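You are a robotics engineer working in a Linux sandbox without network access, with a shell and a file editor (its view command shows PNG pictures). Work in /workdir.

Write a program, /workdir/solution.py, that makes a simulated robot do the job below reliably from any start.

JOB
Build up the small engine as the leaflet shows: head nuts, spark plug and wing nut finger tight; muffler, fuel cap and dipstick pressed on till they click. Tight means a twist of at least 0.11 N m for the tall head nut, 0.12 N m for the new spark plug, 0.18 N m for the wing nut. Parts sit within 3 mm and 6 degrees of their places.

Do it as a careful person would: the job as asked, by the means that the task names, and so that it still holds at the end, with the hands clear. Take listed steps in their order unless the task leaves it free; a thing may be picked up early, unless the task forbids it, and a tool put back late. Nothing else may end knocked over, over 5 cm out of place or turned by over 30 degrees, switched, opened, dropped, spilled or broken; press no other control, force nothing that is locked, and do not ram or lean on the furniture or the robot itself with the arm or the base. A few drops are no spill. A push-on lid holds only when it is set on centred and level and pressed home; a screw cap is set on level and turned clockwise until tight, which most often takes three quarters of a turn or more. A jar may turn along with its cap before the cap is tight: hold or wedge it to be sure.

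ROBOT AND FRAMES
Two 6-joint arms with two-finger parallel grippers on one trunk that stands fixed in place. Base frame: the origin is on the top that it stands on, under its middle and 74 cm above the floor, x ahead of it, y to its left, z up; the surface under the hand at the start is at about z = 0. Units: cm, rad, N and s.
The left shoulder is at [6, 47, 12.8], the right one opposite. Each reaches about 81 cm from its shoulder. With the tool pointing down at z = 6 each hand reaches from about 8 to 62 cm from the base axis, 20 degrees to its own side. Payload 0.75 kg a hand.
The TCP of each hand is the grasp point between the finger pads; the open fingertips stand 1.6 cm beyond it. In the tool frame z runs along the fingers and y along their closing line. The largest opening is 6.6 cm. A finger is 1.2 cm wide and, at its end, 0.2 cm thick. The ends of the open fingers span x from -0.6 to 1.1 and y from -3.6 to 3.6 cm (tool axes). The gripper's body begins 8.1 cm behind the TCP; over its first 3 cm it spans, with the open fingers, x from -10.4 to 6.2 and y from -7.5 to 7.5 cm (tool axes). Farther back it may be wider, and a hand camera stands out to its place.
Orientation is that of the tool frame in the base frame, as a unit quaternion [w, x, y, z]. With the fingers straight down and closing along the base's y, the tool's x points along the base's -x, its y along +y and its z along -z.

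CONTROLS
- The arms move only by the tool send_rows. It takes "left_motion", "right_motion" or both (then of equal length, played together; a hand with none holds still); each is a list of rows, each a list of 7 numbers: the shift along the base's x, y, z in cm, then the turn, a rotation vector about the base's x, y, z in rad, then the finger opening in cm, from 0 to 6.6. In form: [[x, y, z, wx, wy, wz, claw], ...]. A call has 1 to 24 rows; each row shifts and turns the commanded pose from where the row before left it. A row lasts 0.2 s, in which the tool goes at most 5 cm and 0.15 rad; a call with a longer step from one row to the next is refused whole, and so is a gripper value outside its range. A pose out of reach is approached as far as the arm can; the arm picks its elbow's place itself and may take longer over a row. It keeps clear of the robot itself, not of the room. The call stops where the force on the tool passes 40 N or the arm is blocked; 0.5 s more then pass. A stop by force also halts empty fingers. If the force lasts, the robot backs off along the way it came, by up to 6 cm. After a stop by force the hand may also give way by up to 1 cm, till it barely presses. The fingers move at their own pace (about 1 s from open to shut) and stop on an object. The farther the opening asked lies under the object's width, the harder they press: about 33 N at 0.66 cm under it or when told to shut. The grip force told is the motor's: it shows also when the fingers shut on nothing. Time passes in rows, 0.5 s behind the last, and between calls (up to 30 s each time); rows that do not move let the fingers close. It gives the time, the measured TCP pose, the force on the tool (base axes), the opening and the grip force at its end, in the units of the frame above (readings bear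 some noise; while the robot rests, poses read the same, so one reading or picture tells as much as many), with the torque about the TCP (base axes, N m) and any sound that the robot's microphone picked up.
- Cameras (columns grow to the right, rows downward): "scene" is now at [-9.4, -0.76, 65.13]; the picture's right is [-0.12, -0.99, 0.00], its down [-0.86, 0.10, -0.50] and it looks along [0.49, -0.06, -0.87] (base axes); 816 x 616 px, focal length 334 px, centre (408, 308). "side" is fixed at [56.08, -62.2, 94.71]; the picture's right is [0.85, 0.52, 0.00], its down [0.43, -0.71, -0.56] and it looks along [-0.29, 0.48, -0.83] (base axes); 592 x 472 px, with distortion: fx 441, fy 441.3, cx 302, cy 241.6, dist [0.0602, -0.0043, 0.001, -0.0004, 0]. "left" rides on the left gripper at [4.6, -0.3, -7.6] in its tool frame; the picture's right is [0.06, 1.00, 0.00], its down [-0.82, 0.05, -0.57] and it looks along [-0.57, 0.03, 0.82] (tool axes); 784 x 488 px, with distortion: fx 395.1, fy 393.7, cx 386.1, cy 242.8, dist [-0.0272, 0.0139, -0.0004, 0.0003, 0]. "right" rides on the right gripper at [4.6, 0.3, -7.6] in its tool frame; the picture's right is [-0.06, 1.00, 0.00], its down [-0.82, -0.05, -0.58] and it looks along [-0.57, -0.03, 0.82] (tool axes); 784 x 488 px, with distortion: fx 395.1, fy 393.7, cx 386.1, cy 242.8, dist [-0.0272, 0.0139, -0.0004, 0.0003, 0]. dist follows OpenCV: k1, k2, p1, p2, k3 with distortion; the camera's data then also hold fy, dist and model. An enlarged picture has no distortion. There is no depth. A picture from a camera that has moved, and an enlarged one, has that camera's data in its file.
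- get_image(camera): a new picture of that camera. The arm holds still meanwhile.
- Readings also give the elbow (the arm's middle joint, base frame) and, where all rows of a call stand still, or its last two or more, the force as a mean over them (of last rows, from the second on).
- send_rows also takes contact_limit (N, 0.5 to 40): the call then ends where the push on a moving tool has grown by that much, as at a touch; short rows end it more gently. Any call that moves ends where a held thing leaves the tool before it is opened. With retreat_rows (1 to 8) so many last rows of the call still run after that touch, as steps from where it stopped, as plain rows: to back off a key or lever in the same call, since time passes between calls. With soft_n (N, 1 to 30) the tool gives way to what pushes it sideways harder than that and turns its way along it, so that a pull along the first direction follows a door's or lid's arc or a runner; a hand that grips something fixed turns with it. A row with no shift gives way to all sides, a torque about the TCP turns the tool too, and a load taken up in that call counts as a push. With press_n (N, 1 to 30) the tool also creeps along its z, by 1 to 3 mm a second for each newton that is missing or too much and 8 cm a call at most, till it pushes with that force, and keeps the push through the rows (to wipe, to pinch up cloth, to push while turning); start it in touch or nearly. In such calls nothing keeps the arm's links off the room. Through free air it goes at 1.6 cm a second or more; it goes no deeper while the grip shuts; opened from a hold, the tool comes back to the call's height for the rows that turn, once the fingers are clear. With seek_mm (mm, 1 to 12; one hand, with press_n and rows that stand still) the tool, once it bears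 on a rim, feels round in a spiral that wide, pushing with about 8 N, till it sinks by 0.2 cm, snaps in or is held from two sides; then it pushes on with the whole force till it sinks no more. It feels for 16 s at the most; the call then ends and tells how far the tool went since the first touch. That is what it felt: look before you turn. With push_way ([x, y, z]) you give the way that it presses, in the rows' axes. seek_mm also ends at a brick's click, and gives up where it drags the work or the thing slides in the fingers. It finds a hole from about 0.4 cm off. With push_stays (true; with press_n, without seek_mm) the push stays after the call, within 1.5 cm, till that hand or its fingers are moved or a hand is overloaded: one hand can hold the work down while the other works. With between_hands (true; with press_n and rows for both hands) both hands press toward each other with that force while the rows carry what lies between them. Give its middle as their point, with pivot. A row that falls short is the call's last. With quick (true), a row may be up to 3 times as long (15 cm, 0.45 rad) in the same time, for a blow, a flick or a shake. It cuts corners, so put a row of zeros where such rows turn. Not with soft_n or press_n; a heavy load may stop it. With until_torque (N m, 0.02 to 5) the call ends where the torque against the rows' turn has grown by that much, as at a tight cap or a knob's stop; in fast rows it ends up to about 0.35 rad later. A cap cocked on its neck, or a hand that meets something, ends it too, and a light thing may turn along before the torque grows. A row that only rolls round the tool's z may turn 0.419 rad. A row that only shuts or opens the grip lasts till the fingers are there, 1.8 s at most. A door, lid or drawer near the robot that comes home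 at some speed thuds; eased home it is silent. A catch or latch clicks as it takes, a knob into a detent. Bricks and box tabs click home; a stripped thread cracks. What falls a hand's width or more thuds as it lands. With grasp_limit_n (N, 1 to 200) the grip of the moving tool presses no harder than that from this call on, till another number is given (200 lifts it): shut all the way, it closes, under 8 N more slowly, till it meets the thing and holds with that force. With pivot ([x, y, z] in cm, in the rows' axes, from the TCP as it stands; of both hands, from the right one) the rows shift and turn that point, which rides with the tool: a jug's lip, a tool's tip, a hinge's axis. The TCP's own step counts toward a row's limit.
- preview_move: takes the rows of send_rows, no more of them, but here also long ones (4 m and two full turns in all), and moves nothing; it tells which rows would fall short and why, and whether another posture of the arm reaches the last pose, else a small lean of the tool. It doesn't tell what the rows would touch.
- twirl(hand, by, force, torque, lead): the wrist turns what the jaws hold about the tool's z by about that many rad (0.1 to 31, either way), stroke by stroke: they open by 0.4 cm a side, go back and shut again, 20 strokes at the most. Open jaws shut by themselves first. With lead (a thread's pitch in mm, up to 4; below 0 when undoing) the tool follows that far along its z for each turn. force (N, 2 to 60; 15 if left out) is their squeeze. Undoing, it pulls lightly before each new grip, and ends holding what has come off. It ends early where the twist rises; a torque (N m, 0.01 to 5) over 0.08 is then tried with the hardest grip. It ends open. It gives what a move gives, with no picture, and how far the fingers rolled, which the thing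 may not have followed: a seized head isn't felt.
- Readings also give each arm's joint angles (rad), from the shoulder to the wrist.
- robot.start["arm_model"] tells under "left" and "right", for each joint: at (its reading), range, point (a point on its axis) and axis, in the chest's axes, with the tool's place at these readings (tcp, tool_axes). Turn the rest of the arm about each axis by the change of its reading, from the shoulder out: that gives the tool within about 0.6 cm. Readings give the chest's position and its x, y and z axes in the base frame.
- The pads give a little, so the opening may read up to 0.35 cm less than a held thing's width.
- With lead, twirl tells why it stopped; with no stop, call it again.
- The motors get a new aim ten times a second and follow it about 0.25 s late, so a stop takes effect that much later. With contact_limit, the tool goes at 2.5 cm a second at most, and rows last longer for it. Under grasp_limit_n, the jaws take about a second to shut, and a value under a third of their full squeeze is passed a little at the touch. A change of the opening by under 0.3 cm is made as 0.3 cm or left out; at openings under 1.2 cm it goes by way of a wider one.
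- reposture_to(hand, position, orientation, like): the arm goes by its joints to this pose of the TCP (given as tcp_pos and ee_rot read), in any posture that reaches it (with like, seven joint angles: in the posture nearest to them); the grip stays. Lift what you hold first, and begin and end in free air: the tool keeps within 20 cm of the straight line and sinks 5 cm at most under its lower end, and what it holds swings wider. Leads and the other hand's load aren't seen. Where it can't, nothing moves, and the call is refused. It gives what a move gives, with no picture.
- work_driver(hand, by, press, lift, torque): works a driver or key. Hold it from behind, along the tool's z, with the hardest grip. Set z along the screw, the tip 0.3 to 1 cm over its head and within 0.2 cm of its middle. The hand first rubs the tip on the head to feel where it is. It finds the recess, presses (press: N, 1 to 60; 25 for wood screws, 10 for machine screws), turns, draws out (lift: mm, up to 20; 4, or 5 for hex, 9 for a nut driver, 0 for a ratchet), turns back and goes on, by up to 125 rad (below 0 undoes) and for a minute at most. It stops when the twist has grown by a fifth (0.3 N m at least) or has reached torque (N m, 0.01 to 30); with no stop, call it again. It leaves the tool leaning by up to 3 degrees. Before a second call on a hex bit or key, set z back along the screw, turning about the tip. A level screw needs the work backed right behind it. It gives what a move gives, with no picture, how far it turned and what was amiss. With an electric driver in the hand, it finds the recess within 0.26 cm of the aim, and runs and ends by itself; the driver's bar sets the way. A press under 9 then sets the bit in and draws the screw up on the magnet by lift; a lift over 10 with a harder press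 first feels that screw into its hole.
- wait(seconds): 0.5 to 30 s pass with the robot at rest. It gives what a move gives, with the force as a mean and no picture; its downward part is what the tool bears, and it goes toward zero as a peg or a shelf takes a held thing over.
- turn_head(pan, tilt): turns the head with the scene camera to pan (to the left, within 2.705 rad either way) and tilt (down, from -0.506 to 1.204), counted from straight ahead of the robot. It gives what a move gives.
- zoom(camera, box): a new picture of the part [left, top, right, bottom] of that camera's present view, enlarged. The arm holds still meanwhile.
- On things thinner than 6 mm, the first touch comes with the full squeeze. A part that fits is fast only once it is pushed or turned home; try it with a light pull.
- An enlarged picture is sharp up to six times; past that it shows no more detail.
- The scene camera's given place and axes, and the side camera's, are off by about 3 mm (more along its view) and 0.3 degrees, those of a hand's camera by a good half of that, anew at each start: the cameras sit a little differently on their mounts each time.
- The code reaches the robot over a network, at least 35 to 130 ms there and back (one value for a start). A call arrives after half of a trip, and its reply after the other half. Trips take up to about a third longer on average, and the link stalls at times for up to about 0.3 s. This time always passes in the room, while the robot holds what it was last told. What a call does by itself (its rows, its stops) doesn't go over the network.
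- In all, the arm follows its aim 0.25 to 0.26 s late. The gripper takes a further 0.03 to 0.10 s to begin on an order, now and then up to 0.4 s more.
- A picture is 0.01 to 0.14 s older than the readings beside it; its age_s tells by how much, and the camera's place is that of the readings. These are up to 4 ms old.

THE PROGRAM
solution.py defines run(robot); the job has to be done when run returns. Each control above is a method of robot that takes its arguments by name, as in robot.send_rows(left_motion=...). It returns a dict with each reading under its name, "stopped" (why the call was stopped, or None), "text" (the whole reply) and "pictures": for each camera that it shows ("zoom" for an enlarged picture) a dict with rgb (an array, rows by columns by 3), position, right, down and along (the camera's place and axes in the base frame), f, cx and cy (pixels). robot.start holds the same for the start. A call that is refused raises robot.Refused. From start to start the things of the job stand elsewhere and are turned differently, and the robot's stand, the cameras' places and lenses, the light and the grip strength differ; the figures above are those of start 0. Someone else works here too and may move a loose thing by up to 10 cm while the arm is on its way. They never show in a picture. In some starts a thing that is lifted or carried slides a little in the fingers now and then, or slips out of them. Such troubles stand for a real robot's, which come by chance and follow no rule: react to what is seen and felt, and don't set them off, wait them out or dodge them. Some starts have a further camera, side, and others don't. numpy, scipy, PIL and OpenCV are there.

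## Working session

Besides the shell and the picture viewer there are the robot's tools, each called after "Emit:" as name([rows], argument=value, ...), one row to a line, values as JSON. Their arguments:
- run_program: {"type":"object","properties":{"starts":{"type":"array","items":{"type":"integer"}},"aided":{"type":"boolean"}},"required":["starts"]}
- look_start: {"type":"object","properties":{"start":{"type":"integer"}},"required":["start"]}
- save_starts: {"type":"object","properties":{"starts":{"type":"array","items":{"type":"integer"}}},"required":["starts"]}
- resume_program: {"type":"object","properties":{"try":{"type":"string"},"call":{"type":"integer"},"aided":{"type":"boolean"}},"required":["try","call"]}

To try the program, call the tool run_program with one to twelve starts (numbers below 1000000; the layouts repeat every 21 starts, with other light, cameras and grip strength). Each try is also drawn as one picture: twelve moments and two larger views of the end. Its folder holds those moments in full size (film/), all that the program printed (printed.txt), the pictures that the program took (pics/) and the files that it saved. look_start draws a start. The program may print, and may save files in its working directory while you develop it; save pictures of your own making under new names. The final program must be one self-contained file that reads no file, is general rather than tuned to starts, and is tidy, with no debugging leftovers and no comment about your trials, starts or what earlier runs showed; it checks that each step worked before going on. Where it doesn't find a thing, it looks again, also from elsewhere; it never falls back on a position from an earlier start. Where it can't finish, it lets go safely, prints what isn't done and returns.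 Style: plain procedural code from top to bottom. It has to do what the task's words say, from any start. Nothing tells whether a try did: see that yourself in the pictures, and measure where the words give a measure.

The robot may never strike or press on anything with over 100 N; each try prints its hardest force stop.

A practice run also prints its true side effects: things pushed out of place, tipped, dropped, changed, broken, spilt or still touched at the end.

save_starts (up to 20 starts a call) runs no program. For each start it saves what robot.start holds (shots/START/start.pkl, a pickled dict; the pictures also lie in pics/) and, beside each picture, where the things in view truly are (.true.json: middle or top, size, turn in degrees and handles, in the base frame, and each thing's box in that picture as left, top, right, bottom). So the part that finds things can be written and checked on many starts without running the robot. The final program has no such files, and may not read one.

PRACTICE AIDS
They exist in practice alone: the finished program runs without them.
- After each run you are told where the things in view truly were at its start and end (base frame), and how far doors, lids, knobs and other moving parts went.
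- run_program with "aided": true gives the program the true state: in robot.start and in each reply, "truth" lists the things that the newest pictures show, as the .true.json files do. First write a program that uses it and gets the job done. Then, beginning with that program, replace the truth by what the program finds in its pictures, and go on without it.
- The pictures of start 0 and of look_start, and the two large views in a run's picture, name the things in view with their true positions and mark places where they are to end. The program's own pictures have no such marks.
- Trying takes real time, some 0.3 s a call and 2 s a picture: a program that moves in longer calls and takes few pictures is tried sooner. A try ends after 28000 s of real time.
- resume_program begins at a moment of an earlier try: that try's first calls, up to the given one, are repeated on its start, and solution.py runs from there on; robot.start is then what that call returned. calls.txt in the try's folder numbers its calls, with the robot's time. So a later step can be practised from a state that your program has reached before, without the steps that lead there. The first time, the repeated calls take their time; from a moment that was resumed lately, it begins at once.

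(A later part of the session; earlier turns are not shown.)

```bash
cd /workdir && cat src/e_vision.py src/j_start.py; cat harness.py; cat mk.sh mk2.sh mk3.sh build.py
```

```text
# ---------------------------------------------------------------- fitting shapes to pictures

RAY_STEPS = np.cumsum(np.r_[np.linspace(0.07, 0.45, 40), np.linspace(0.5, 1.0, 40)])


def make_view(picture, frame=None):
    """A picture with its camera; hulls and things list what may stand in the way."""
    if frame is None:
        axes = np.array([picture['right'], picture['down'], picture['along']]).T
        frame = pose(picture['position'], Rotation.from_matrix(axes).as_matrix())
    return SimpleNamespace(rgb=picture['rgb'], frame=frame, levels={}, hulls=[], things=[],
                           focal=np.array([picture['f'], picture.get('fy', picture['f'])]),
                           centre=np.array([picture['cx'], picture['cy']]) - 0.5,
                           dist=np.array(picture.get('dist', np.zeros(5)), float),
                           size=np.array(picture['rgb'].shape[1::-1]))


def project(view, points):
    local = place(inverse(view.frame), points)
    depth = np.maximum(local[..., 2], 1e-3)
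    x, y = local[..., 0] / depth, local[..., 1] / depth
    k1, k2, p1, p2, _ = view.dist
    r2 = np.minimum(x * x + y * y, 4.0)
    bend = 1 + k1 * r2 + k2 * r2 * r2
    return np.stack([x * bend + 2 * p1 * x * y + p2 * (r2 + 2 * x * x),
                     y * bend + p1 * (r2 + 2 * y * y) + 2 * p2 * x * y], -1) * view.focal + view.centre


def in_picture(view, pixels):
    return ((pixels > 4) & (pixels < view.size - 5)).all(-1)


def shows_in(view, corners):
    """Whether something with these corners may reach into the picture."""
    pixels = project(view, corners)
    return place(inverse(view.frame), corners)[:, 2].max() > 0 and (pixels.max(0) > 0).all() and (pixels.min(0) < view.size).all()


def pixels_per_cm(view, point):
    return view.focal[0] / max(place(inverse(view.frame), point)[2], 1.0)


def level_image(view, level):
    """The logarithm of the picture, halved in size so many times."""
    if level not in view.levels:
        view.levels[level] = cv2.pyrDown(level_image(view, level - 1)) if level else \
            cv2.GaussianBlur(np.log(view.rgb.astype(np.float32) + 16), (0, 0), 0.7)
    return view.levels[level]


def sample(image, pixels):
    flat = pixels.reshape(len(pixels), -1, 2).astype(np.float32)
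    values = cv2.remap(image, flat, None, cv2.INTER_LINEAR, borderMode=cv2.BORDER_REPLICATE)
    return values.reshape(pixels.shape[:-1] + image.shape[2:])


def hidden_by_shape(shape, frame, points, eye, margin=0.0):
    points, eye = place(inverse(frame), points), place(inverse(frame), eye)
    ways = unit(eye - points)
    ahead = np.einsum('ij,ij->i', shape.middle - points, ways)
    near = norm(points + ways * np.maximum(ahead, 0)[:, None] - shape.middle, axis=1) < shape.size + margin
    if not near.any():
        return near
    start = np.maximum(ahead[near] - shape.size, 0)[:, None]
    steps = np.minimum(start + RAY_STEPS[RAY_STEPS < 2 * shape.size], norm(eye - points[near], axis=1)[:, None])
    rays = points[near, None] + ways[near, None] * steps[..., None]
    near[near] = distance_to(shape, rays).min(1) < margin - 0.2 * shape.step
    return near


def hidden_by_hull(planes, points, eye):
    height, rate = points @ planes[:, :3].T + planes[:, 3], (eye - points) @ planes[:, :3].T
    cut = -height / np.where(np.abs(rate) < 1e-9, 1e-9, rate)
    return np.where(rate < 0, cut, 0).max(1).clip(0) < np.where(rate >= 0, cut, 1).min(1).clip(max=1)


def unhidden(view, points, margin=0.0):
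    """Which of the points the view shows."""
    eye = view.frame[:3, 3]
    seen = in_picture(view, project(view, points))
    for planes in view.hulls:
        seen[seen] = ~hidden_by_hull(planes - [0, 0, 0, margin], points[seen], eye)
    for shape, frame in view.things:
        seen[seen] = ~hidden_by_shape(shape, frame, points[seen], eye, margin)
    return seen


def own_edges(shape, frame, eye, most):
    """Edge samples, in the shape's frame, that the shape itself doesn't hide."""
    eye = place(inverse(frame), eye)
    grazed, real = contour(shape.flanks, eye)
    edges = np.vstack([shape.creases, grazed[real]])
    edges = edges[np.abs(distance_to(shape, edges[:, :3])) < 0.6 * shape.step]
    edges = edges[norm(np.cross(edges[:, 3:], unit(eye - edges[:, :3])), axis=1) > 0.25]
    edges = edges[np.linspace(0, len(edges) - 1, min(len(edges), most)).astype(int)]
    return edges[~hidden_by_shape(shape, np.eye(4), edges[:, :3], eye)]


def visible_edges(shape, frame, view, most=2500):
    edges = own_edges(shape, frame, view.frame[:3, 3], most)
    return edges[unhidden(view, place(frame, edges[:, :3]))]


def edge_pixels(view, frame, edges):
    """Where edge samples fall in the picture, and their normals there."""
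    pixels = project(view, place(frame, edges[:, :3]))
    tangents = unit(project(view, place(frame, edges[:, :3] + 0.01 * edges[:, 3:])) - pixels)
    return pixels, tangents[:, ::-1] * [-1, 1]


def seek_edges(view, pixels, normals, reach):
    """The offset along each normal to the likeliest edge within reach, and how sure that edge is."""
    level = int(np.clip(np.log2(reach / 4), 0, 3))
    pitch = max(reach / 6, 0.5)
    count = int(np.ceil(reach / pitch)) + 2
    offsets = np.arange(-count, count + 1) * pitch
    line = (pixels[:, None] + normals[:, None] * offsets[:, None]) / 2 ** level
    aside = 1.2 * (normals[:, ::-1] * [-1, 1])[:, None]
    image = level_image(view, level)
    before, middle, after = (sample(image, line + k * aside) for k in (-1, 0, 1))
    profile = before + middle + after
    slope = norm(profile[:, 2:] - profile[:, :-2], axis=-1) / (6 * pitch / 2 ** level)
    askew = norm(after - before, axis=-1)[:, 2:-2] / 2.4
    left, peak, right = slope[:, :-2], slope[:, 1:-1], slope[:, 2:]
    sure = (peak > left) * (peak >= right) * peak ** 2 / (peak ** 2 + 6 * askew ** 2 + 0.035 ** 2)
    merit = sure * peak ** 0.3 * np.exp(-(offsets[2:-2] / reach) ** 2)
    best = np.arange(len(pixels)), merit.argmax(1)
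    fine = (left - right)[best] / np.minimum(2 * (left - 2 * peak + right)[best], -1e-9)
    return offsets[2:-2][best[1]] + pitch * fine.clip(-0.5, 0.5), sure[best]


def freedom(pivot, shifts, turns, axes=np.eye(3)):
    """How uncertain a pose is: the spreads along and about three axes through a pivot."""
    twists = np.zeros((6, 6))
    twists[:3, :3], twists[3:, 3:] = axes * shifts, axes * turns
    return SimpleNamespace(pivot=np.array(pivot, float), twists=twists)


def moved(frame, free, amounts):
    twist = free.twists @ amounts
    return shifted(turned(frame, twist[3:], free.pivot), twist[:3])


def edge_rates(view, points, normals, free):
    """How many pixels each point moves along its normal for each of the freedoms."""
    base = project(view, points)
    gradient = np.stack([((project(view, points + 1e-3 * axis) - base) * normals).sum(1) * 1e3
                         for axis in np.eye(3)], 1)
    return np.c_[gradient, np.cross(points - free.pivot, gradient)] @ free.twists


def fit(shape, start, views, free, reaches, amounts=None, most=2500):
    """Fits a shape's pose to the edges in some views; each reach (cm) gives a finer round."""
    amounts = np.zeros(6) if amounts is None else np.array(amounts, float)
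    information, score, count = np.eye(6), 0.0, 0
    for stage, reach in enumerate(reaches):
        frame = moved(start, free, amounts)
        if stage in (0, len(reaches) // 2):
            samples = [(view, visible_edges(shape, frame, view, most)) for view in views]
        rows = []
        for view, edges in samples:
            if len(edges) >= 8:
                points = place(frame, edges[:, :3])
                scale = pixels_per_cm(view, np.median(points, 0))
                span = max(reach * scale, 1.6)
                pixels, normals = edge_pixels(view, frame, edges)
                offsets, sure = seek_edges(view, pixels, normals, span)
                noise = np.hypot(0.3, 0.008 * scale) * np.sqrt(1 + len(edges) / 60) + 0.1 * span
                rows.append(np.c_[edge_rates(view, points, normals, free), offsets, sure,
                                  np.tile([span, noise, np.hypot(0.8, 0.025 * scale)], (len(edges), 1))])
        if not rows:
            break
        rows = np.vstack(rows)
        rates, (offsets, sure, span, noise, tolerance) = rows[:, :6], rows[:, 6:].T
        change = np.zeros(6)
        for width in (0.7, 0.5, 0.35, 0.3):
            weights = sure / (1 + ((offsets - rates @ change) / (width * span)) ** 2) ** 2 / noise ** 2
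            information = np.eye(6) + (rates.T * weights) @ rates
            change = np.linalg.solve(information, (rates.T * weights) @ offsets - amounts)
        amounts += change
        score = np.mean(sure * np.exp(-0.5 * ((offsets - rates @ change) / tolerance) ** 2))
        count = len(rows)
    return SimpleNamespace(frame=moved(start, free, amounts), amounts=amounts, score=score, count=count,
                           free=free, information=information)


def evidence(result, bonus=0.0):
    """How many more of a fit's edge samples match than would by chance."""
    return (result.score + bonus - 0.35) * result.count


def direction_image(view, level):
    """The doubled angle of the edges in the picture, as complex numbers of length one at most."""
    if ('direction', level) not in view.levels:
        image = level_image(view, level)
        gradient = (cv2.Sobel(image, -1, 1, 0) + 1j * cv2.Sobel(image, -1, 0, 1)) / 8
        doubled = (gradient ** 2).sum(-1) / ((np.abs(gradient) ** 2).sum(-1) + 0.05 ** 2)
        view.levels['direction', level] = cv2.GaussianBlur(
            np.dstack([doubled.real, doubled.imag]), (0, 0), 0.8).view(np.complex64)[..., 0]
    return view.levels['direction', level]


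def slide_scores(view, pixels, normals, level, reach):
    """How well edge samples match the picture for each shift up to reach (pixels of that level)."""
    image = direction_image(view, level)
    cells = np.round(pixels / 2 ** level).astype(int)
    low, high = cells.min(0) - reach, cells.max(0) + reach + 1
    patch = cv2.warpAffine(image[..., None].view(np.float32), np.c_[np.eye(2), -low], tuple(high - low),
                           flags=cv2.INTER_NEAREST)
    stencil = np.zeros((*(high - low - 2 * reach)[::-1], 2), np.float32)
    doubled = (normals @ [1, 1j]) ** 2
    np.add.at(stencil, tuple((cells - low - reach).T[::-1]), np.c_[doubled.real, doubled.imag])
    return cv2.matchTemplate(patch, stencil, cv2.TM_CCORR) / len(pixels)


def best_shifts(scores, level, count):
    """The highest peaks of slide_scores, as (score, shift in pixels)."""
    rows, columns = np.nonzero(scores == cv2.dilate(scores, np.ones((3, 3))))
    order = np.argsort(-scores[rows, columns])[:count]
    return [(scores[rows[k], columns[k]], (np.array([columns[k], rows[k]]) - len(scores) // 2) * 2 ** level)
            for k in order]


def amounts_for_shift(view, point, free, shift):
    """The least unlikely change of pose that moves a point by a shift in the picture."""
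    rates = edge_rates(view, np.array([point, point]), np.eye(2), free)
    return rates.T @ np.linalg.solve(rates @ rates.T + np.eye(2), shift)


def search(shape, starts, views, free, reach, tries=3, most=2500):
    """Fits a shape that may be up to reach (cm) off one of some starting poses."""
    grain, guesses = np.clip(shape.size / 30, 0.04, 0.16), []
    for view in views:
        scale, peaks = pixels_per_cm(view, place(starts[0], shape.middle)), []
        level = int(np.clip(round(np.log2(grain * scale)), 0, 3))
        for start in starts:
            edges = visible_edges(shape, start, view, min(most, 1200))
            if len(edges) >= 8:
                scores = slide_scores(view, *edge_pixels(view, start, edges), level, int(reach * scale / 2 ** level) + 1)
                peaks += [(score, start, shift) for score, shift in best_shifts(scores, level, tries)]
        peaks = sorted(peaks, key=lambda peak: -peak[0])[:tries]
        guesses += [(start, amounts_for_shift(view, place(start, shape.middle), free, shift))
                    for score, start, shift in peaks if score >= 0.65 * peaks[0][0]]
    reaches = (grain * np.array([4, 3, 2, 1.4, 1, 0.7, 0.5])).clip(0.04)
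    fits = [fit(shape, start, views, free, reaches, amounts, most) for start, amounts in [*guesses, (starts[0], None)]]
    fullest = max(result.count for result in fits) + 1
    return max(fits, key=lambda result: result.score * (result.count / fullest) ** 0.25 - 0.002 * result.amounts @ result.amounts)


# ---------------------------------------------------------------- getting to know the engine and the arms

def begin(robot):
    world.robot, world.reading, world.clicked = robot, robot.start, False
    world.errors, world.sightings = np.zeros(len(ERROR_SPREADS)), []
    world.furniture, world.parts, world.ruled_out, world.tried = {}, [], [], []
    world.lenses = {hand: make_view(robot.start['pictures'][hand]) for hand in HANDS}
    world.arms = {hand: SimpleNamespace(aim=None, bias=np.zeros(6), opening=6.6, mount=inverse(read_tool(hand)) @ world.lenses[hand].frame)
                  for hand in HANDS}
    world.engine = pose((30, 0, 0))
    for hand in HANDS:
        retake(hand)


def find_engine():
    for hand in HANDS:
        park(hand)
    for pan in (0.0, 0.25, -0.25):
        ask('turn_head', pan=pan, tilt=0.98)
        view = world.lenses['scene'] = look('scene')
        starts = [pose((32, 40 * pan, 0), about_z(yaw)) for yaw in np.arange(-24, 25, 8) * DEG]
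        result = search(shape_of('engine'), starts, [view], freedom((32, 40 * pan, 10), [6, 6, 0.2], [0.003, 0.003, 0.1]), 14, 5, 1200)
        if result.score > 0.4:
            world.errors[:4] = *result.frame[:2, 3], 0, heading(result.frame[:3, 0])
            world.engine = engine_pose(world.errors)
            if sight_engine(look('scene', place(world.engine, UP * 12), 15), 1.0) is not None:
                return
    raise Trouble('the engine is not to be seen')


def viewing_pose(hand, point, distance, swing, lean, roll):
    """The tool's pose that shows a point above the fingertips; swing and roll count from the arm's own side."""
    side = heading(point - SHOULDER[hand])
    rotation = about_z(side + swing) @ about_y(np.pi - lean) @ about_z(roll)
    return pose(point, rotation) @ pose((1.5 + 0.12 * distance, 0, -distance))


def calibrate_arm(hand):
    """Looks at the engine from several sides, which shows how far the arm's readings are off."""
    park(other(hand))
    side, sighted = 1 if hand == 'left' else -1, 0
    for distance, swing, lean, roll in ((14, 0, 30, 0), (11, 45, 35, -20), (9, 0, 12, 75), (9, -40, 45, 20), (9, 0, 15, -70),
                                        (12, 20, 55, 0), (16, -20, 25, 30)):
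        joints = backward(hand, viewing_pose(hand, place(world.engine, UP * DECK), distance, *np.array([swing * side, lean, roll * side]) * DEG))
        if sighted < 5 and in_range(joints):
            travel(hand, joints)
< truncated lines 296-302 >
...ack
class Logged:
    def __init__(s,robot,n=0):
        s.r=robot; s.start=robot.start; s.Refused=robot.Refused; s.n=n; s.truth={}; s.log=[]; s.eat(robot.start); s.verbose=False
    def eat(s,r):
        T=r.get('truth') or []
        if isinstance(T,dict): T=T.get('things',[])
        s.last_truth=T
        for t in T: s.truth[(t['name'],tuple(t['centre']))]=t
    def __getattr__(s,name):
        def call(**k):
            r=getattr(s.r,name)(**k); s.n+=1; s.eat(r)
            s.log.append((s.n,name,k,{a:b for a,b in r.items() if a not in('pictures','truth')}))
            odd=[f'{a}={str(b)[:110]}' for a,b in r.items() if (a=='stopped' and b) or 'out of reach' in a or 'sound' in a or 'hear' in a]
            if odd: say('   !',name,*odd)
            if s.verbose in k: h=[a[:-7] for a in k if 'motion' in a][0]; say('   .',{a:b for a,b in k.items() if 'motion' not in a},r[h+'_tcp_pos'],r[h+'_ft_force'],brief(r))
            return r
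        return call
KNOWN=('stopped','text','pictures','truth','time_s','chest position','chest axes','head pan, tilt')
def brief(r):
    return ' '.join(f'{a}={b}' for a,b in r.items() if a not in KNOWN and not a.startswith(('left_','right_')) and 'joints allow' not in a)
def say(*a):
    with open('log.txt','a') as f: print(f"[{getattr(world,'robot',None) and world.robot.n}|{world.reading['time_s']:.0f}s]" if hasattr(world,'reading') else '',*a,file=f)
def state(h):
    r=world.reading; return f"w={r[h+'_gripper_width']} g={r[h+'_grasp_force']} F={r[h+'_ft_force']} M={r[h+'_wrist_torque']}"
def checkpoint(tag):
    d={k:v for k,v in vars(world).items() if k!='robot'}
    for v in d['lenses'].values(): v.levels={}; v.things=[]
    pickle.dump(d,open(f'ck_{world.robot.n}.pkl','wb')); say('== checkpoint',tag)
def restore(robot,path):
    world.clicked=False; vars(world).update(pickle.load(open(path,'rb'))); world.robot=Logged(robot,int(path.split('ck_')[-1][:-4]))
def snap(tag,view,items,point,half,px=420):
    os.makedirs('ov',exist_ok=True); snap.k+=1
    cv2.imwrite(f'ov/{world.robot.n:04d}_{snap.k%100:02d}_{tag.replace(" ","_")}.jpg',draw(view,items,crop=(point,half,px),gain=1.25,label=f'{world.robot.n} {tag}'),[1,88])
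snap.k=0
def keep(tag,**k):
    """Stores a view with its context for work offline."""
    os.makedirs('views',exist_ok=True)
    vs=[SimpleNamespace(**{**vars(v),'levels':{},'things':[],'rgb':cv2.imencode('.jpg',v.rgb,[1,97])[1]}) for v in k.pop('views')]
    pickle.dump(dict(k,views=vs,things=things(),tag=tag),open(f'views/{world.robot.n:04d}_{tag.replace(" ","_")}.pkl','wb'))
def unkeep(f):
    d=pickle.load(open(f,'rb'))
    for v in d['views']: v.rgb=cv2.imdecode(v.rgb,1)
    return d
def wrap(name):
    def deco(f):
        inner=globals()[name]; globals()[name]=lambda *a,**k: f(inner,*a,**k)
    return deco
LAST=SimpleNamespace(result=None,all=[])
def instrument():
    @wrap('fit')
    def _(f,*a,**k): LAST.result=f(*a,**k); LAST.all=LAST.all[-200:]+[LAST.result]; return LAST.result
    @wrap('search')
    def _(f,*a,**k): LAST.result=f(*a,**k); return LAST.result
    @wrap('sight_engine')
    def _(f,view,reach=0.25):
        E=world.engine; F=view.frame; r=f(view,reach); R=LAST.result
        say(f'  engine {view.camera} score {R.score:.2f} n {R.count} off',place(inverse(E)@R.frame,UP*DECK)-UP*DECK,(difference(E,R.frame)[3:]/DEG).round(1),'' if r is None else f'left {place(inverse(world.engine)@r,UP*DECK)-UP*DECK}')
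        if r is None or reach>.5: snap('engine',view,[(shape_of('engine'),view.frame@inverse(F)@R.frame)],place(world.engine,UP*DECK),12,520)
        return r
    @wrap('sight_part')
    def _(f,part,P,views,*a,**k):
        LAST.all=[]; ok=f(part,P,views,*a,**k); R=([r for r in LAST.all if r.frame is part.frame] or [LAST.result])[0]; m=middle_of(part.name,R.frame)
        say(f'  part {part.name} {ok} score {R.score:.2f} n {R.count} off',m-middle_of(part.name,P),(difference(P,unspun(part.name,R.frame,P) if KINDS[part.name].folds!=2 else R.frame)[3:]/DEG).round(1))
        snap(f'see {part.name} {R.score:.2f}',views[0],[(shape_of(part.name),R.frame)],m,shape_of(part.name).size+.6); keep('see '+part.name,views=views,name=part.name,frame=R.frame,start=P); return ok
    @wrap('sight_seated')
    def _(f,part,*a,**k):
        P=part.frame; h=f(part,*a,**k); R=LAST.result; m=middle_of(part.name,R.frame)
        say(f'  seated {part.name} {h if h is None else round(h,2)} score {R.score:.2f} n {R.count} at',place(inverse(world.engine@part.seat),R.frame[:3,3]),'tilt',round(tilt(R.frame)/DEG,1))
        for v in LAST.views: snap(f'set {part.name} {R.score:.2f}',v,[(shape_of(part.name),R.frame)],m,shape_of(part.name).size+1.2)
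        keep('set '+part.name,views=LAST.views,name=part.name,frame=R.frame,start=P,seat=LAST.seat); return h
    @wrap('views_round')
    def _(f,*a,**k): LAST.views,LAST.seat=f(*a,**k); return LAST.views,LAST.seat
    @wrap('fit_engine')
    def _(f,view,reach):
        r=f(view,reach); R=LAST.result
        if view.camera=="scene" or "views_round"==sys._getframe(2).f_code.co_name:
            say(f'  engine side {view.camera} score {R.score:.2f} n {R.count} off',place(inverse(world.engine)@R.frame,UP*DECK)-UP*DECK,(difference(world.engine,R.frame)[3:]/DEG).round(1))
            if r is None: snap('engine',view,[(shape_of('engine'),R.frame)],place(world.engine,UP*DECK),12,520)
        return r
    @wrap('sight_held')
    def _(f,part,views,*a,**k):
        P=part.in_hand; LAST.all=[]; T=tool_now(part.hand)
        try: f(part,views,*a,**k)
        finally:
            R=min(LAST.all,key=lambda r:norm(r.frame-T@part.in_hand)); Q=inverse(T)@R.frame; m=middle_of(part.name,R.frame)
            say(f'  held {part.name} score {R.score:.2f} ({LAST.all[0].score:.2f}/{LAST.result.score:.2f}) n {R.count} off',middle_of(part.name,Q)-middle_of(part.name,P),(difference(P,unspun(part.name,Q,P))[3:]/DEG).round(1),f'w={width_now(part.hand)}')
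            for v in views: snap(f'held {part.name} {R.score:.2f}',v,[(shape_of(part.name),R.frame)],m,shape_of(part.name).size+.8)
            keep('held '+part.name,views=views,name=part.name,frame=R.frame,tool=T,start=T@P)
    @wrap('roll')
    def _(f,hand,angle,opening,*a,**k):
        q=joints_now(hand)[5]; ok=f(hand,angle,opening,*a,**k)
        if opening<2 and (angle>.4 or twist_now(hand)>.19): say(f'  roll {joints_now(hand)[5]-q:.2f}/{angle:.2f} twist {twist_now(hand):.2f} w={width_now(hand)}',place(inverse(world.engine),place(tool_now(hand),UP)),round(180-tilt(tool_now(hand))/DEG,1))
        return ok
    @wrap('plan_move')
    def _(f,part,*a,**k):
        b=f(part,*a,**k)
        if any(part is p for p in world.parts): say(f'  plan {part.name} at',part.frame[:3,3].round(1),f'{b.cost:.2f}',*((b.hand,'lean',round(np.arccos(-b.grasp.tool[2,2])/DEG),b.grasp.at,backward(b.hand,b.pick).round(1),backward(b.hand,b.put).round(1)) if b.cost<1e9 else ()))
        return b
    @wrap('settle')
    def _(f,hand,target,tolerance=0.05,point=(0,0,0)):
        n=world.robot.n; f(hand,target,tolerance,point); now=tool_now(hand)
        say(f'  settle {world.robot.n-n} calls',place(now,point)-place(target,point),round(norm(difference(target,now)[3:])/DEG,2))
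    @wrap('height_over')
    def _(f,part,seat):
        r=f(part,seat); say('  over seat',place(inverse(seat),(tool_now(part.hand)@part.in_hand)[:3,3]),state(part.hand)); return r
    @wrap('set_fingers')
    def _(f,hand,*a,**k): f(hand,*a,**k); say('  fingers',a,state(hand))
    @wrap('identify')
    def _(f,blob,view):
        n=len(things()); r=f(blob,view); c,rad=circle_round(blob)
        if view.camera!='scene' and (r or len(blob)>30):
            new=things()[-1] if r else None
            say('  blob',view.camera,c[:2].round(),len(blob),new and new[0]); snap('blob',view,[(shape_of(new[0]),new[1])] if r else [],c,rad+2,240)
        return r
    @wrap('find_with')
    def _(f,camera):
        r=f(camera); say(' found with',camera,'missing',missing())
        if camera!='scene': keep('survey',views=[r[0]])
        return r
    @wrap('survey')
    def _(f):
        f(); say('survey:',*[f'{p.name}{middle_of(p.name,p.frame)[:2].round().astype(int)}' for p in world.parts if not p.seated]); checkpoint('survey')
    @wrap('fit_on')
    def _(f,name,seat):
        say('STEP',name)
        try: f(name,seat)
        except Exception as e: say('TROUBLE',e,[f'{q.name}:{q.lineno}' for q in traceback.extract_tb(e.__traceback__) if q.name!='_'][1:]); raise
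        p=[p for p in world.parts if p.seat is seat and p.seated][0]; truth_of(p); world.count=getattr(world,'count',0)+1; checkpoint('done '+name)
    @wrap('clear_hands')
    def _(f):
        try: f()
        except Exception as e: say('TROUBLE clear',e,[f'{q.name}:{q.lineno}' for q in traceback.extract_tb(e.__traceback__) if q.name!='_'][1:]); raise
    @wrap('press_home')
    def _(f,part):
        world.robot.verbose='press_n'
        try: return f(part)
        finally: world.robot.verbose=False
def steps_from(n,until=19):
    steps=[(name,seat) for name,kind in KINDS.items() for seat in kind.seats]
    for p in world.parts:
        if p.seat is not None: p.seat=[q for m,q in steps if m==p.name and np.allclose(q[:2,3],p.seat[:2,3])][0]
    for k in range(n,until):
        world.count=k
        if not persist(fit_on,*steps[k]): print('gave up at',steps[k][0]); break
    persist(clear_hands)
def start_number(): return int(os.getcwd().split('start')[-1].split('_')[0])
def guarded(f):
    t=time.time()
    try: f()
    except Exception as e: say(traceback.format_exc()); print(repr(e))
    say('real',round(time.time()-t),'cpu',round(time.process_time())); pickle.dump(world.robot.log,open('log.pkl','wb'))

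def sheet(files,out='/workdir/v/a.png',cols=5,px=300):
    montage([cv2.resize(i,(px,px*i.shape[0]//i.shape[1]),interpolation=cv2.INTER_AREA) for i in map(cv2.imread,files)],cols,out)
def check(part,hand):
    m=middle_of(part.name,part.frame)
    for cam in (hand,'scene'):
        v=look(cam) if cam==hand else look('scene',m,6); hide_behind([v],[part]); snap('set '+part.name,v,[(shape_of(part.name),part.frame)],m,shape_of(part.name).size+1.5)
        keep('set '+part.name,views=[v],name=part.name,frame=part.frame)
    truth_of(part,m)
def truth_of(part,m=None):
    m=middle_of(part.name,part.frame) if m is None else m
    say('  truth',[(np.round(t['centre']-m,2),t['centre'][2],t['yaw'],t['tilt']) for t in world.robot.last_truth if NAMES.get(t['name'])==part.name and norm(m-t['centre'])<6])
def pull(name,k=0):
    seat=KINDS[name].seats[k]; say('STEP pull',name)
    try:
        if name in missing(): survey()
        ps=[p for p in world.parts if p.name==name and not p.seated]
        if not ps: raise Trouble('none')
        part=min(ps,key=lambda p:norm((middle_of(name,p.frame)-world.engine[:3,3])[:2])); part.seat=seat
        height_on_seat(part,bring(part)); world.tried=[]; checkpoint('pulled')
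    except Exception as e: say('TROUBLE',e,[f'{q.name}:{q.lineno}' for q in traceback.extract_tb(e.__traceback__) if q.name!='_'][1:]); raise
def some(todo):
    steps=[(name,seat) for name,kind in KINDS.items() for seat in kind.seats]
    for t in todo[start_number()%21]:
        if not (persist(fit_on,*steps[t]) if isinstance(t,int) else persist(pull,*t)): print('gave up at',t); break
    persist(clear_hands)
def drop_job(which=range(19)):
    """Lets each part fall once on its way, then sets it in place without fastening it."""
    rng=np.random.default_rng(start_number()); D=SimpleNamespace(armed=False)
    @wrap('lower_into')
    def _(f,part,put,lowest):
        if not D.armed: return f(part,put,lowest)
        D.armed=False; hand=part.hand; arm=world.arms[hand]
        goal=backward(hand, tool_for(part, shifted(world.engine @ part.seat, UP * (KINDS[part.name].entry + 1.5)), put))
        rows=rows_through(hand,aims_along(hand,rows_along(hand,free_way(hand,joints_now(hand),goal))),0.0)
        k=min(int(rng.integers(2,8)),len(rows)-3); wide=min(width_now(hand)+1.5,6.6)
        send(hand,rows[:k]+[(r[:6]+[wide],a) for r,a in rows[k:k+3]]); arm.opening=wide; world.parts=[p for p in world.parts if p is not part]
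        at=tool_now(hand)[:3,3]; park(hand); look('scene')
        say('DROP',part.name,'row',k,'of',len(rows),'hand at',at.round(),[(np.round(t['centre']).tolist(),t['tilt']) for t in world.robot.last_truth if NAMES.get(t['name'])==part.name and t['centre'][2]<19])
        raise Trouble('dropped on purpose')
    def place_only(name,seat):
        say('STEP',name)
        try:
            part=part_for(name,seat); h=height_on_seat(part,look_at_seat(part) if part.seated else bring(part))
            if h>KINDS[name].stop+.35 and not KINDS[name].top: h=height_on_seat(part,bring(part))
            world.tried=[]
        except Exception as e: say('TROUBLE',e,[f'{q.name}:{q.lineno}' for q in traceback.extract_tb(e.__traceback__) if q.name!='_'][1:]); raise
        checkpoint('done '+name)
    steps=[(name,seat) for name,kind in KINDS.items() for seat in kind.seats]; failed=[]
    needs={'head nut':'head','spark plug':'head','lid':'element','wing nut':'lid'}
    for k,(name,seat) in enumerate(steps):
        if needs.get(name) in failed: failed.append(name); continue
        D.armed=k in which
        for attempt in range(5):
            try:
                if attempt: clear_hands()
                place_only(name,seat); break
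            except (Trouble,world.robot.Refused) as e: pass
        else:
            failed.append(name); say('FAILED',name); persist(clear_hands); KINDS[name].seats=[q for q in KINDS[name].seats if q is not seat]
            world.parts=[p for p in world.parts if p.seat is not seat or p.seated]
    print('failed',failed)
#!/bin/bash
# mk.sh [until] | mk.sh RUN CALL from [until]
if [ $# -le 1 ]; then body="begin(Logged(robot)); persist(get_ready) and steps_from(0,${1:-19})"; else body="restore(robot,'/workdir/runs/$1/ck_$2.pkl'); steps_from($3,${4:-19})"; fi
cat > /workdir/solution.py <<F
import sys; sys.path.insert(0,'/workdir')
exec(open('/workdir/dev.py').read())
def job(robot): $body
def run(robot):
    instrument()
    guarded(lambda: job(robot))
F
#!/bin/bash
cat > /workdir/solution.py <<F
import sys; sys.path.insert(0,'/workdir')
exec(open('/workdir/dev.py').read())
W,N=('wing nut',),('head nut',2)
def job(robot): begin(Logged(robot)); persist(get_ready) and some($1)
def run(robot):
    instrument()
    guarded(lambda: job(robot))
F
#!/bin/bash
cat > /workdir/solution.py <<G
import sys; sys.path.insert(0,'/workdir')
exec(open('/workdir/dev.py').read())
def job(robot): begin(Logged(robot)); persist(get_ready) and drop_job($1)
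def run(robot):
    instrument()
    guarded(lambda: job(robot))
G
"""Concatenates src into the self-contained program."""
import glob,re,sys
s=''.join(open(f).read().strip('\n')+'\n\n\n' for f in sorted(glob.glob('/workdir/src/*.py'))).rstrip()+'\n'
s=re.sub(r'\n{4,}','\n\n\n',s)
open(sys.argv[1] if len(sys.argv)>1 else '/workdir/solution.py','w').write(s)
```

```bash
cd /workdir && cp -r src src_041 && python3 build.py && python3 -c "import ast;ast.parse(open('solution.py').read())" && wc solution.py && head -30 solution.py
```

```text
  2176  13591 108738 solution.py
"""Builds up the small engine as its leaflet shows.

Every thing is described by a few simple solids. Their edges are fitted to the pictures, which tells
where the engine and the parts are, where the hands truly stand and how a part sits in the fingers.
The same solids serve to choose grasps and paths that touch nothing else. Units: cm, rad, N.
"""
from functools import lru_cache
from itertools import product
from types import SimpleNamespace

import cv2
import numpy as np
from scipy.ndimage import map_coordinates
from scipy.sparse.csgraph import dijkstra
from scipy.spatial import ConvexHull
from scipy.spatial.transform import Rotation

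DEG = np.pi / 180
UP = np.array([0.0, 0.0, 1.0])
norm = np.linalg.norm


# ---------------------------------------------------------------- poses

def turn(vector):
    return cv2.Rodrigues(np.asarray(vector, float))[0]


def turn_vector(rotation):
    return Rotation.from_matrix(rotation).as_rotvec()
```

Emit:
run_program(starts=[44,50])

```text
start 44: the program ran to its end; ended at 1907 s after 1404 calls; force stops 0; side effects: none; picture: runs/041_start44/film.png
truly, at the start (base frame, cm): intake valve middle [13.8, -14.3, 0.7], turned -143.0 degrees; exhaust valve middle [5.5, -32.0, 0.7], turned 61.0 degrees; dowel sleeve middle [22.7, 49.7, 0.7], turned 29.0 degrees; copper head gasket middle [42.1, 23.5, 1.3], turned -91.0 degrees; cylinder head middle [52.9, 3.6, 1.5], turned 77.0 degrees; air cleaner pan middle [13.3, 6.9, 0.7], turned 58.0 degrees; pleated element middle [30.4, -30.1, 1.8], turned 77.0 degrees; air cleaner lid middle [31.9, -48.7, 0.6], turned 132.0 degrees; tank strainer middle [23.4, 21.3, 1.6], turned -158.0 degrees; tall head nut middle [31.8, -17.8, 0.9], turned -49.0 degrees; tall head nut middle [43.0, -43.2, 0.9], turned -35.0 degrees; tall head nut middle [24.3, -31.9, 0.9], turned 65.0 degrees; tall head nut middle [23.7, -15.0, 0.9], turned -91.0 degrees; new spark plug middle [45.3, -21.7, 6.4], turned -89.0 degrees; wing nut middle [39.9, -36.8, 0.8], turned 173.0 degrees; muffler middle [46.3, 40.7, 2.1], turned -106.0 degrees
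truly, at the end (base frame, cm): intake valve middle [30.4, -0.1, 12.5], turned -82.0 degrees; exhaust valve middle [33.6, -0.1, 12.5], turned -155.0 degrees; dowel sleeve middle [29.0, 6.5, 16.0], turned -64.0 degrees; copper head gasket middle [32.0, 2.5, 16.1], turned -90.0 degrees; cylinder head middle [32.0, 2.4, 17.6], turned -90.0 degrees; air cleaner pan middle [29.0, -8.0, 15.7], turned 13.0 degrees; pleated element middle [28.9, -8.0, 17.1], turned 107.0 degrees; air cleaner lid middle [29.1, -8.0, 18.6], turned 176.0 degrees; tank strainer middle [33.3, 13.6, 14.3], turned -21.0 degrees; tall head nut middle [29.0, 6.5, 19.6], turned 171.0 degrees; tall head nut middle [28.4, -1.5, 19.6], turned -176.0 degrees; tall head nut middle [35.0, 6.5, 19.6], turned 73.0 degrees; tall head nut middle [35.6, -1.5, 19.6], turned -50.0 degrees; new spark plug middle [32.0, 1.2, 21.6], turned 135.0 degrees; wing nut middle [29.0, -8.0, 20.2], turned -114.0 degrees; muffler middle [38.6, -6.3, 16.6], turned 107.0 degrees
trouble: the dowel sleeve is not in the hand
the engine is built

start 50: the program ran to its end; ended at 2070 s after 1401 calls; force stops 0; side effects: none; picture: runs/041_start50/film.png
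truly, at the start (base frame, cm): intake valve middle [13.3, -19.7, 0.7], turned -132.0 degrees; exhaust valve middle [48.7, -5.1, 0.7], turned -95.0 degrees; dowel sleeve middle [25.2, 19.5, 0.7], turned -171.0 degrees; dowel sleeve middle [30.5, 9.6, 0.7], turned 62.0 degrees; copper head gasket middle [43.0, 21.4, 1.3], turned -88.0 degrees; cylinder head middle [29.2, 31.3, 1.5], turned 23.0 degrees; air cleaner pan middle [11.8, -5.1, 0.7], turned 26.0 degrees; pleated element middle [19.4, -56.7, 1.8], turned -34.0 degrees; air cleaner lid middle [31.8, -31.0, 0.6], turned -178.0 degrees; tank strainer middle [59.5, 28.9, 1.6], turned 151.0 degrees; tall head nut middle [37.8, -26.1, 0.9], turned 75.0 degrees; tall head nut middle [38.6, -37.4, 0.9], turned -157.0 degrees; tall head nut middle [11.8, -33.2, 0.9], turned 72.0 degrees; new spark plug middle [45.5, -42.1, 6.4], turned -97.0 degrees; wing nut middle [35.7, -20.4, 0.7], turned 98.0 degrees; muffler middle [47.4, 38.8, 2.1], turned -162.0 degrees
truly, at the end (base frame, cm): intake valve middle [30.4, -10.1, 12.5], turned -95.0 degrees; exhaust valve middle [33.6, -10.1, 12.5], turned 128.0 degrees; dowel sleeve middle [35.6, -11.5, 16.0], turned -135.0 degrees; copper head gasket middle [32.1, -7.5, 16.1], turned -90.0 degrees; cylinder head middle [32.1, -7.6, 17.6], turned -90.0 degrees; air cleaner pan middle [29.1, -18.0, 15.7], turned -34.0 degrees; pleated element middle [29.1, -18.0, 17.1], turned 31.0 degrees; air cleaner lid middle [29.1, -18.0, 18.6], turned 137.0 degrees; tank strainer middle [33.2, 3.7, 14.3], turned -32.0 degrees; tall head nut middle [35.0, -3.5, 19.6], turned 61.0 degrees; tall head nut middle [28.4, -11.5, 19.6], turned 168.0 degrees; tall head nut middle [35.6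, -11.5, 19.6], turned -55.0 degrees; tall head nut middle [29.0, -3.5, 19.6], turned 142.0 degrees; new spark plug middle [32.1, -8.8, 21.6], turned -114.0 degrees; wing nut middle [29.0, -18.0, 20.2], turned -114.0 degrees; muffler middle [38.6, -16.3, 16.6], turned -19.0 degrees
trouble: the dowel sleeve is not where it was
trouble: the arm was held up
the engine is built
```

```bash
cd /workdir && cp solution.py solution_041.py && ls runs/041_start44 | head; cat runs/041_start44/printed.txt
```

```text
calls.txt
film
film.png
pics
printed.txt
solution.py
trouble: the dowel sleeve is not in the hand
the engine is built
```

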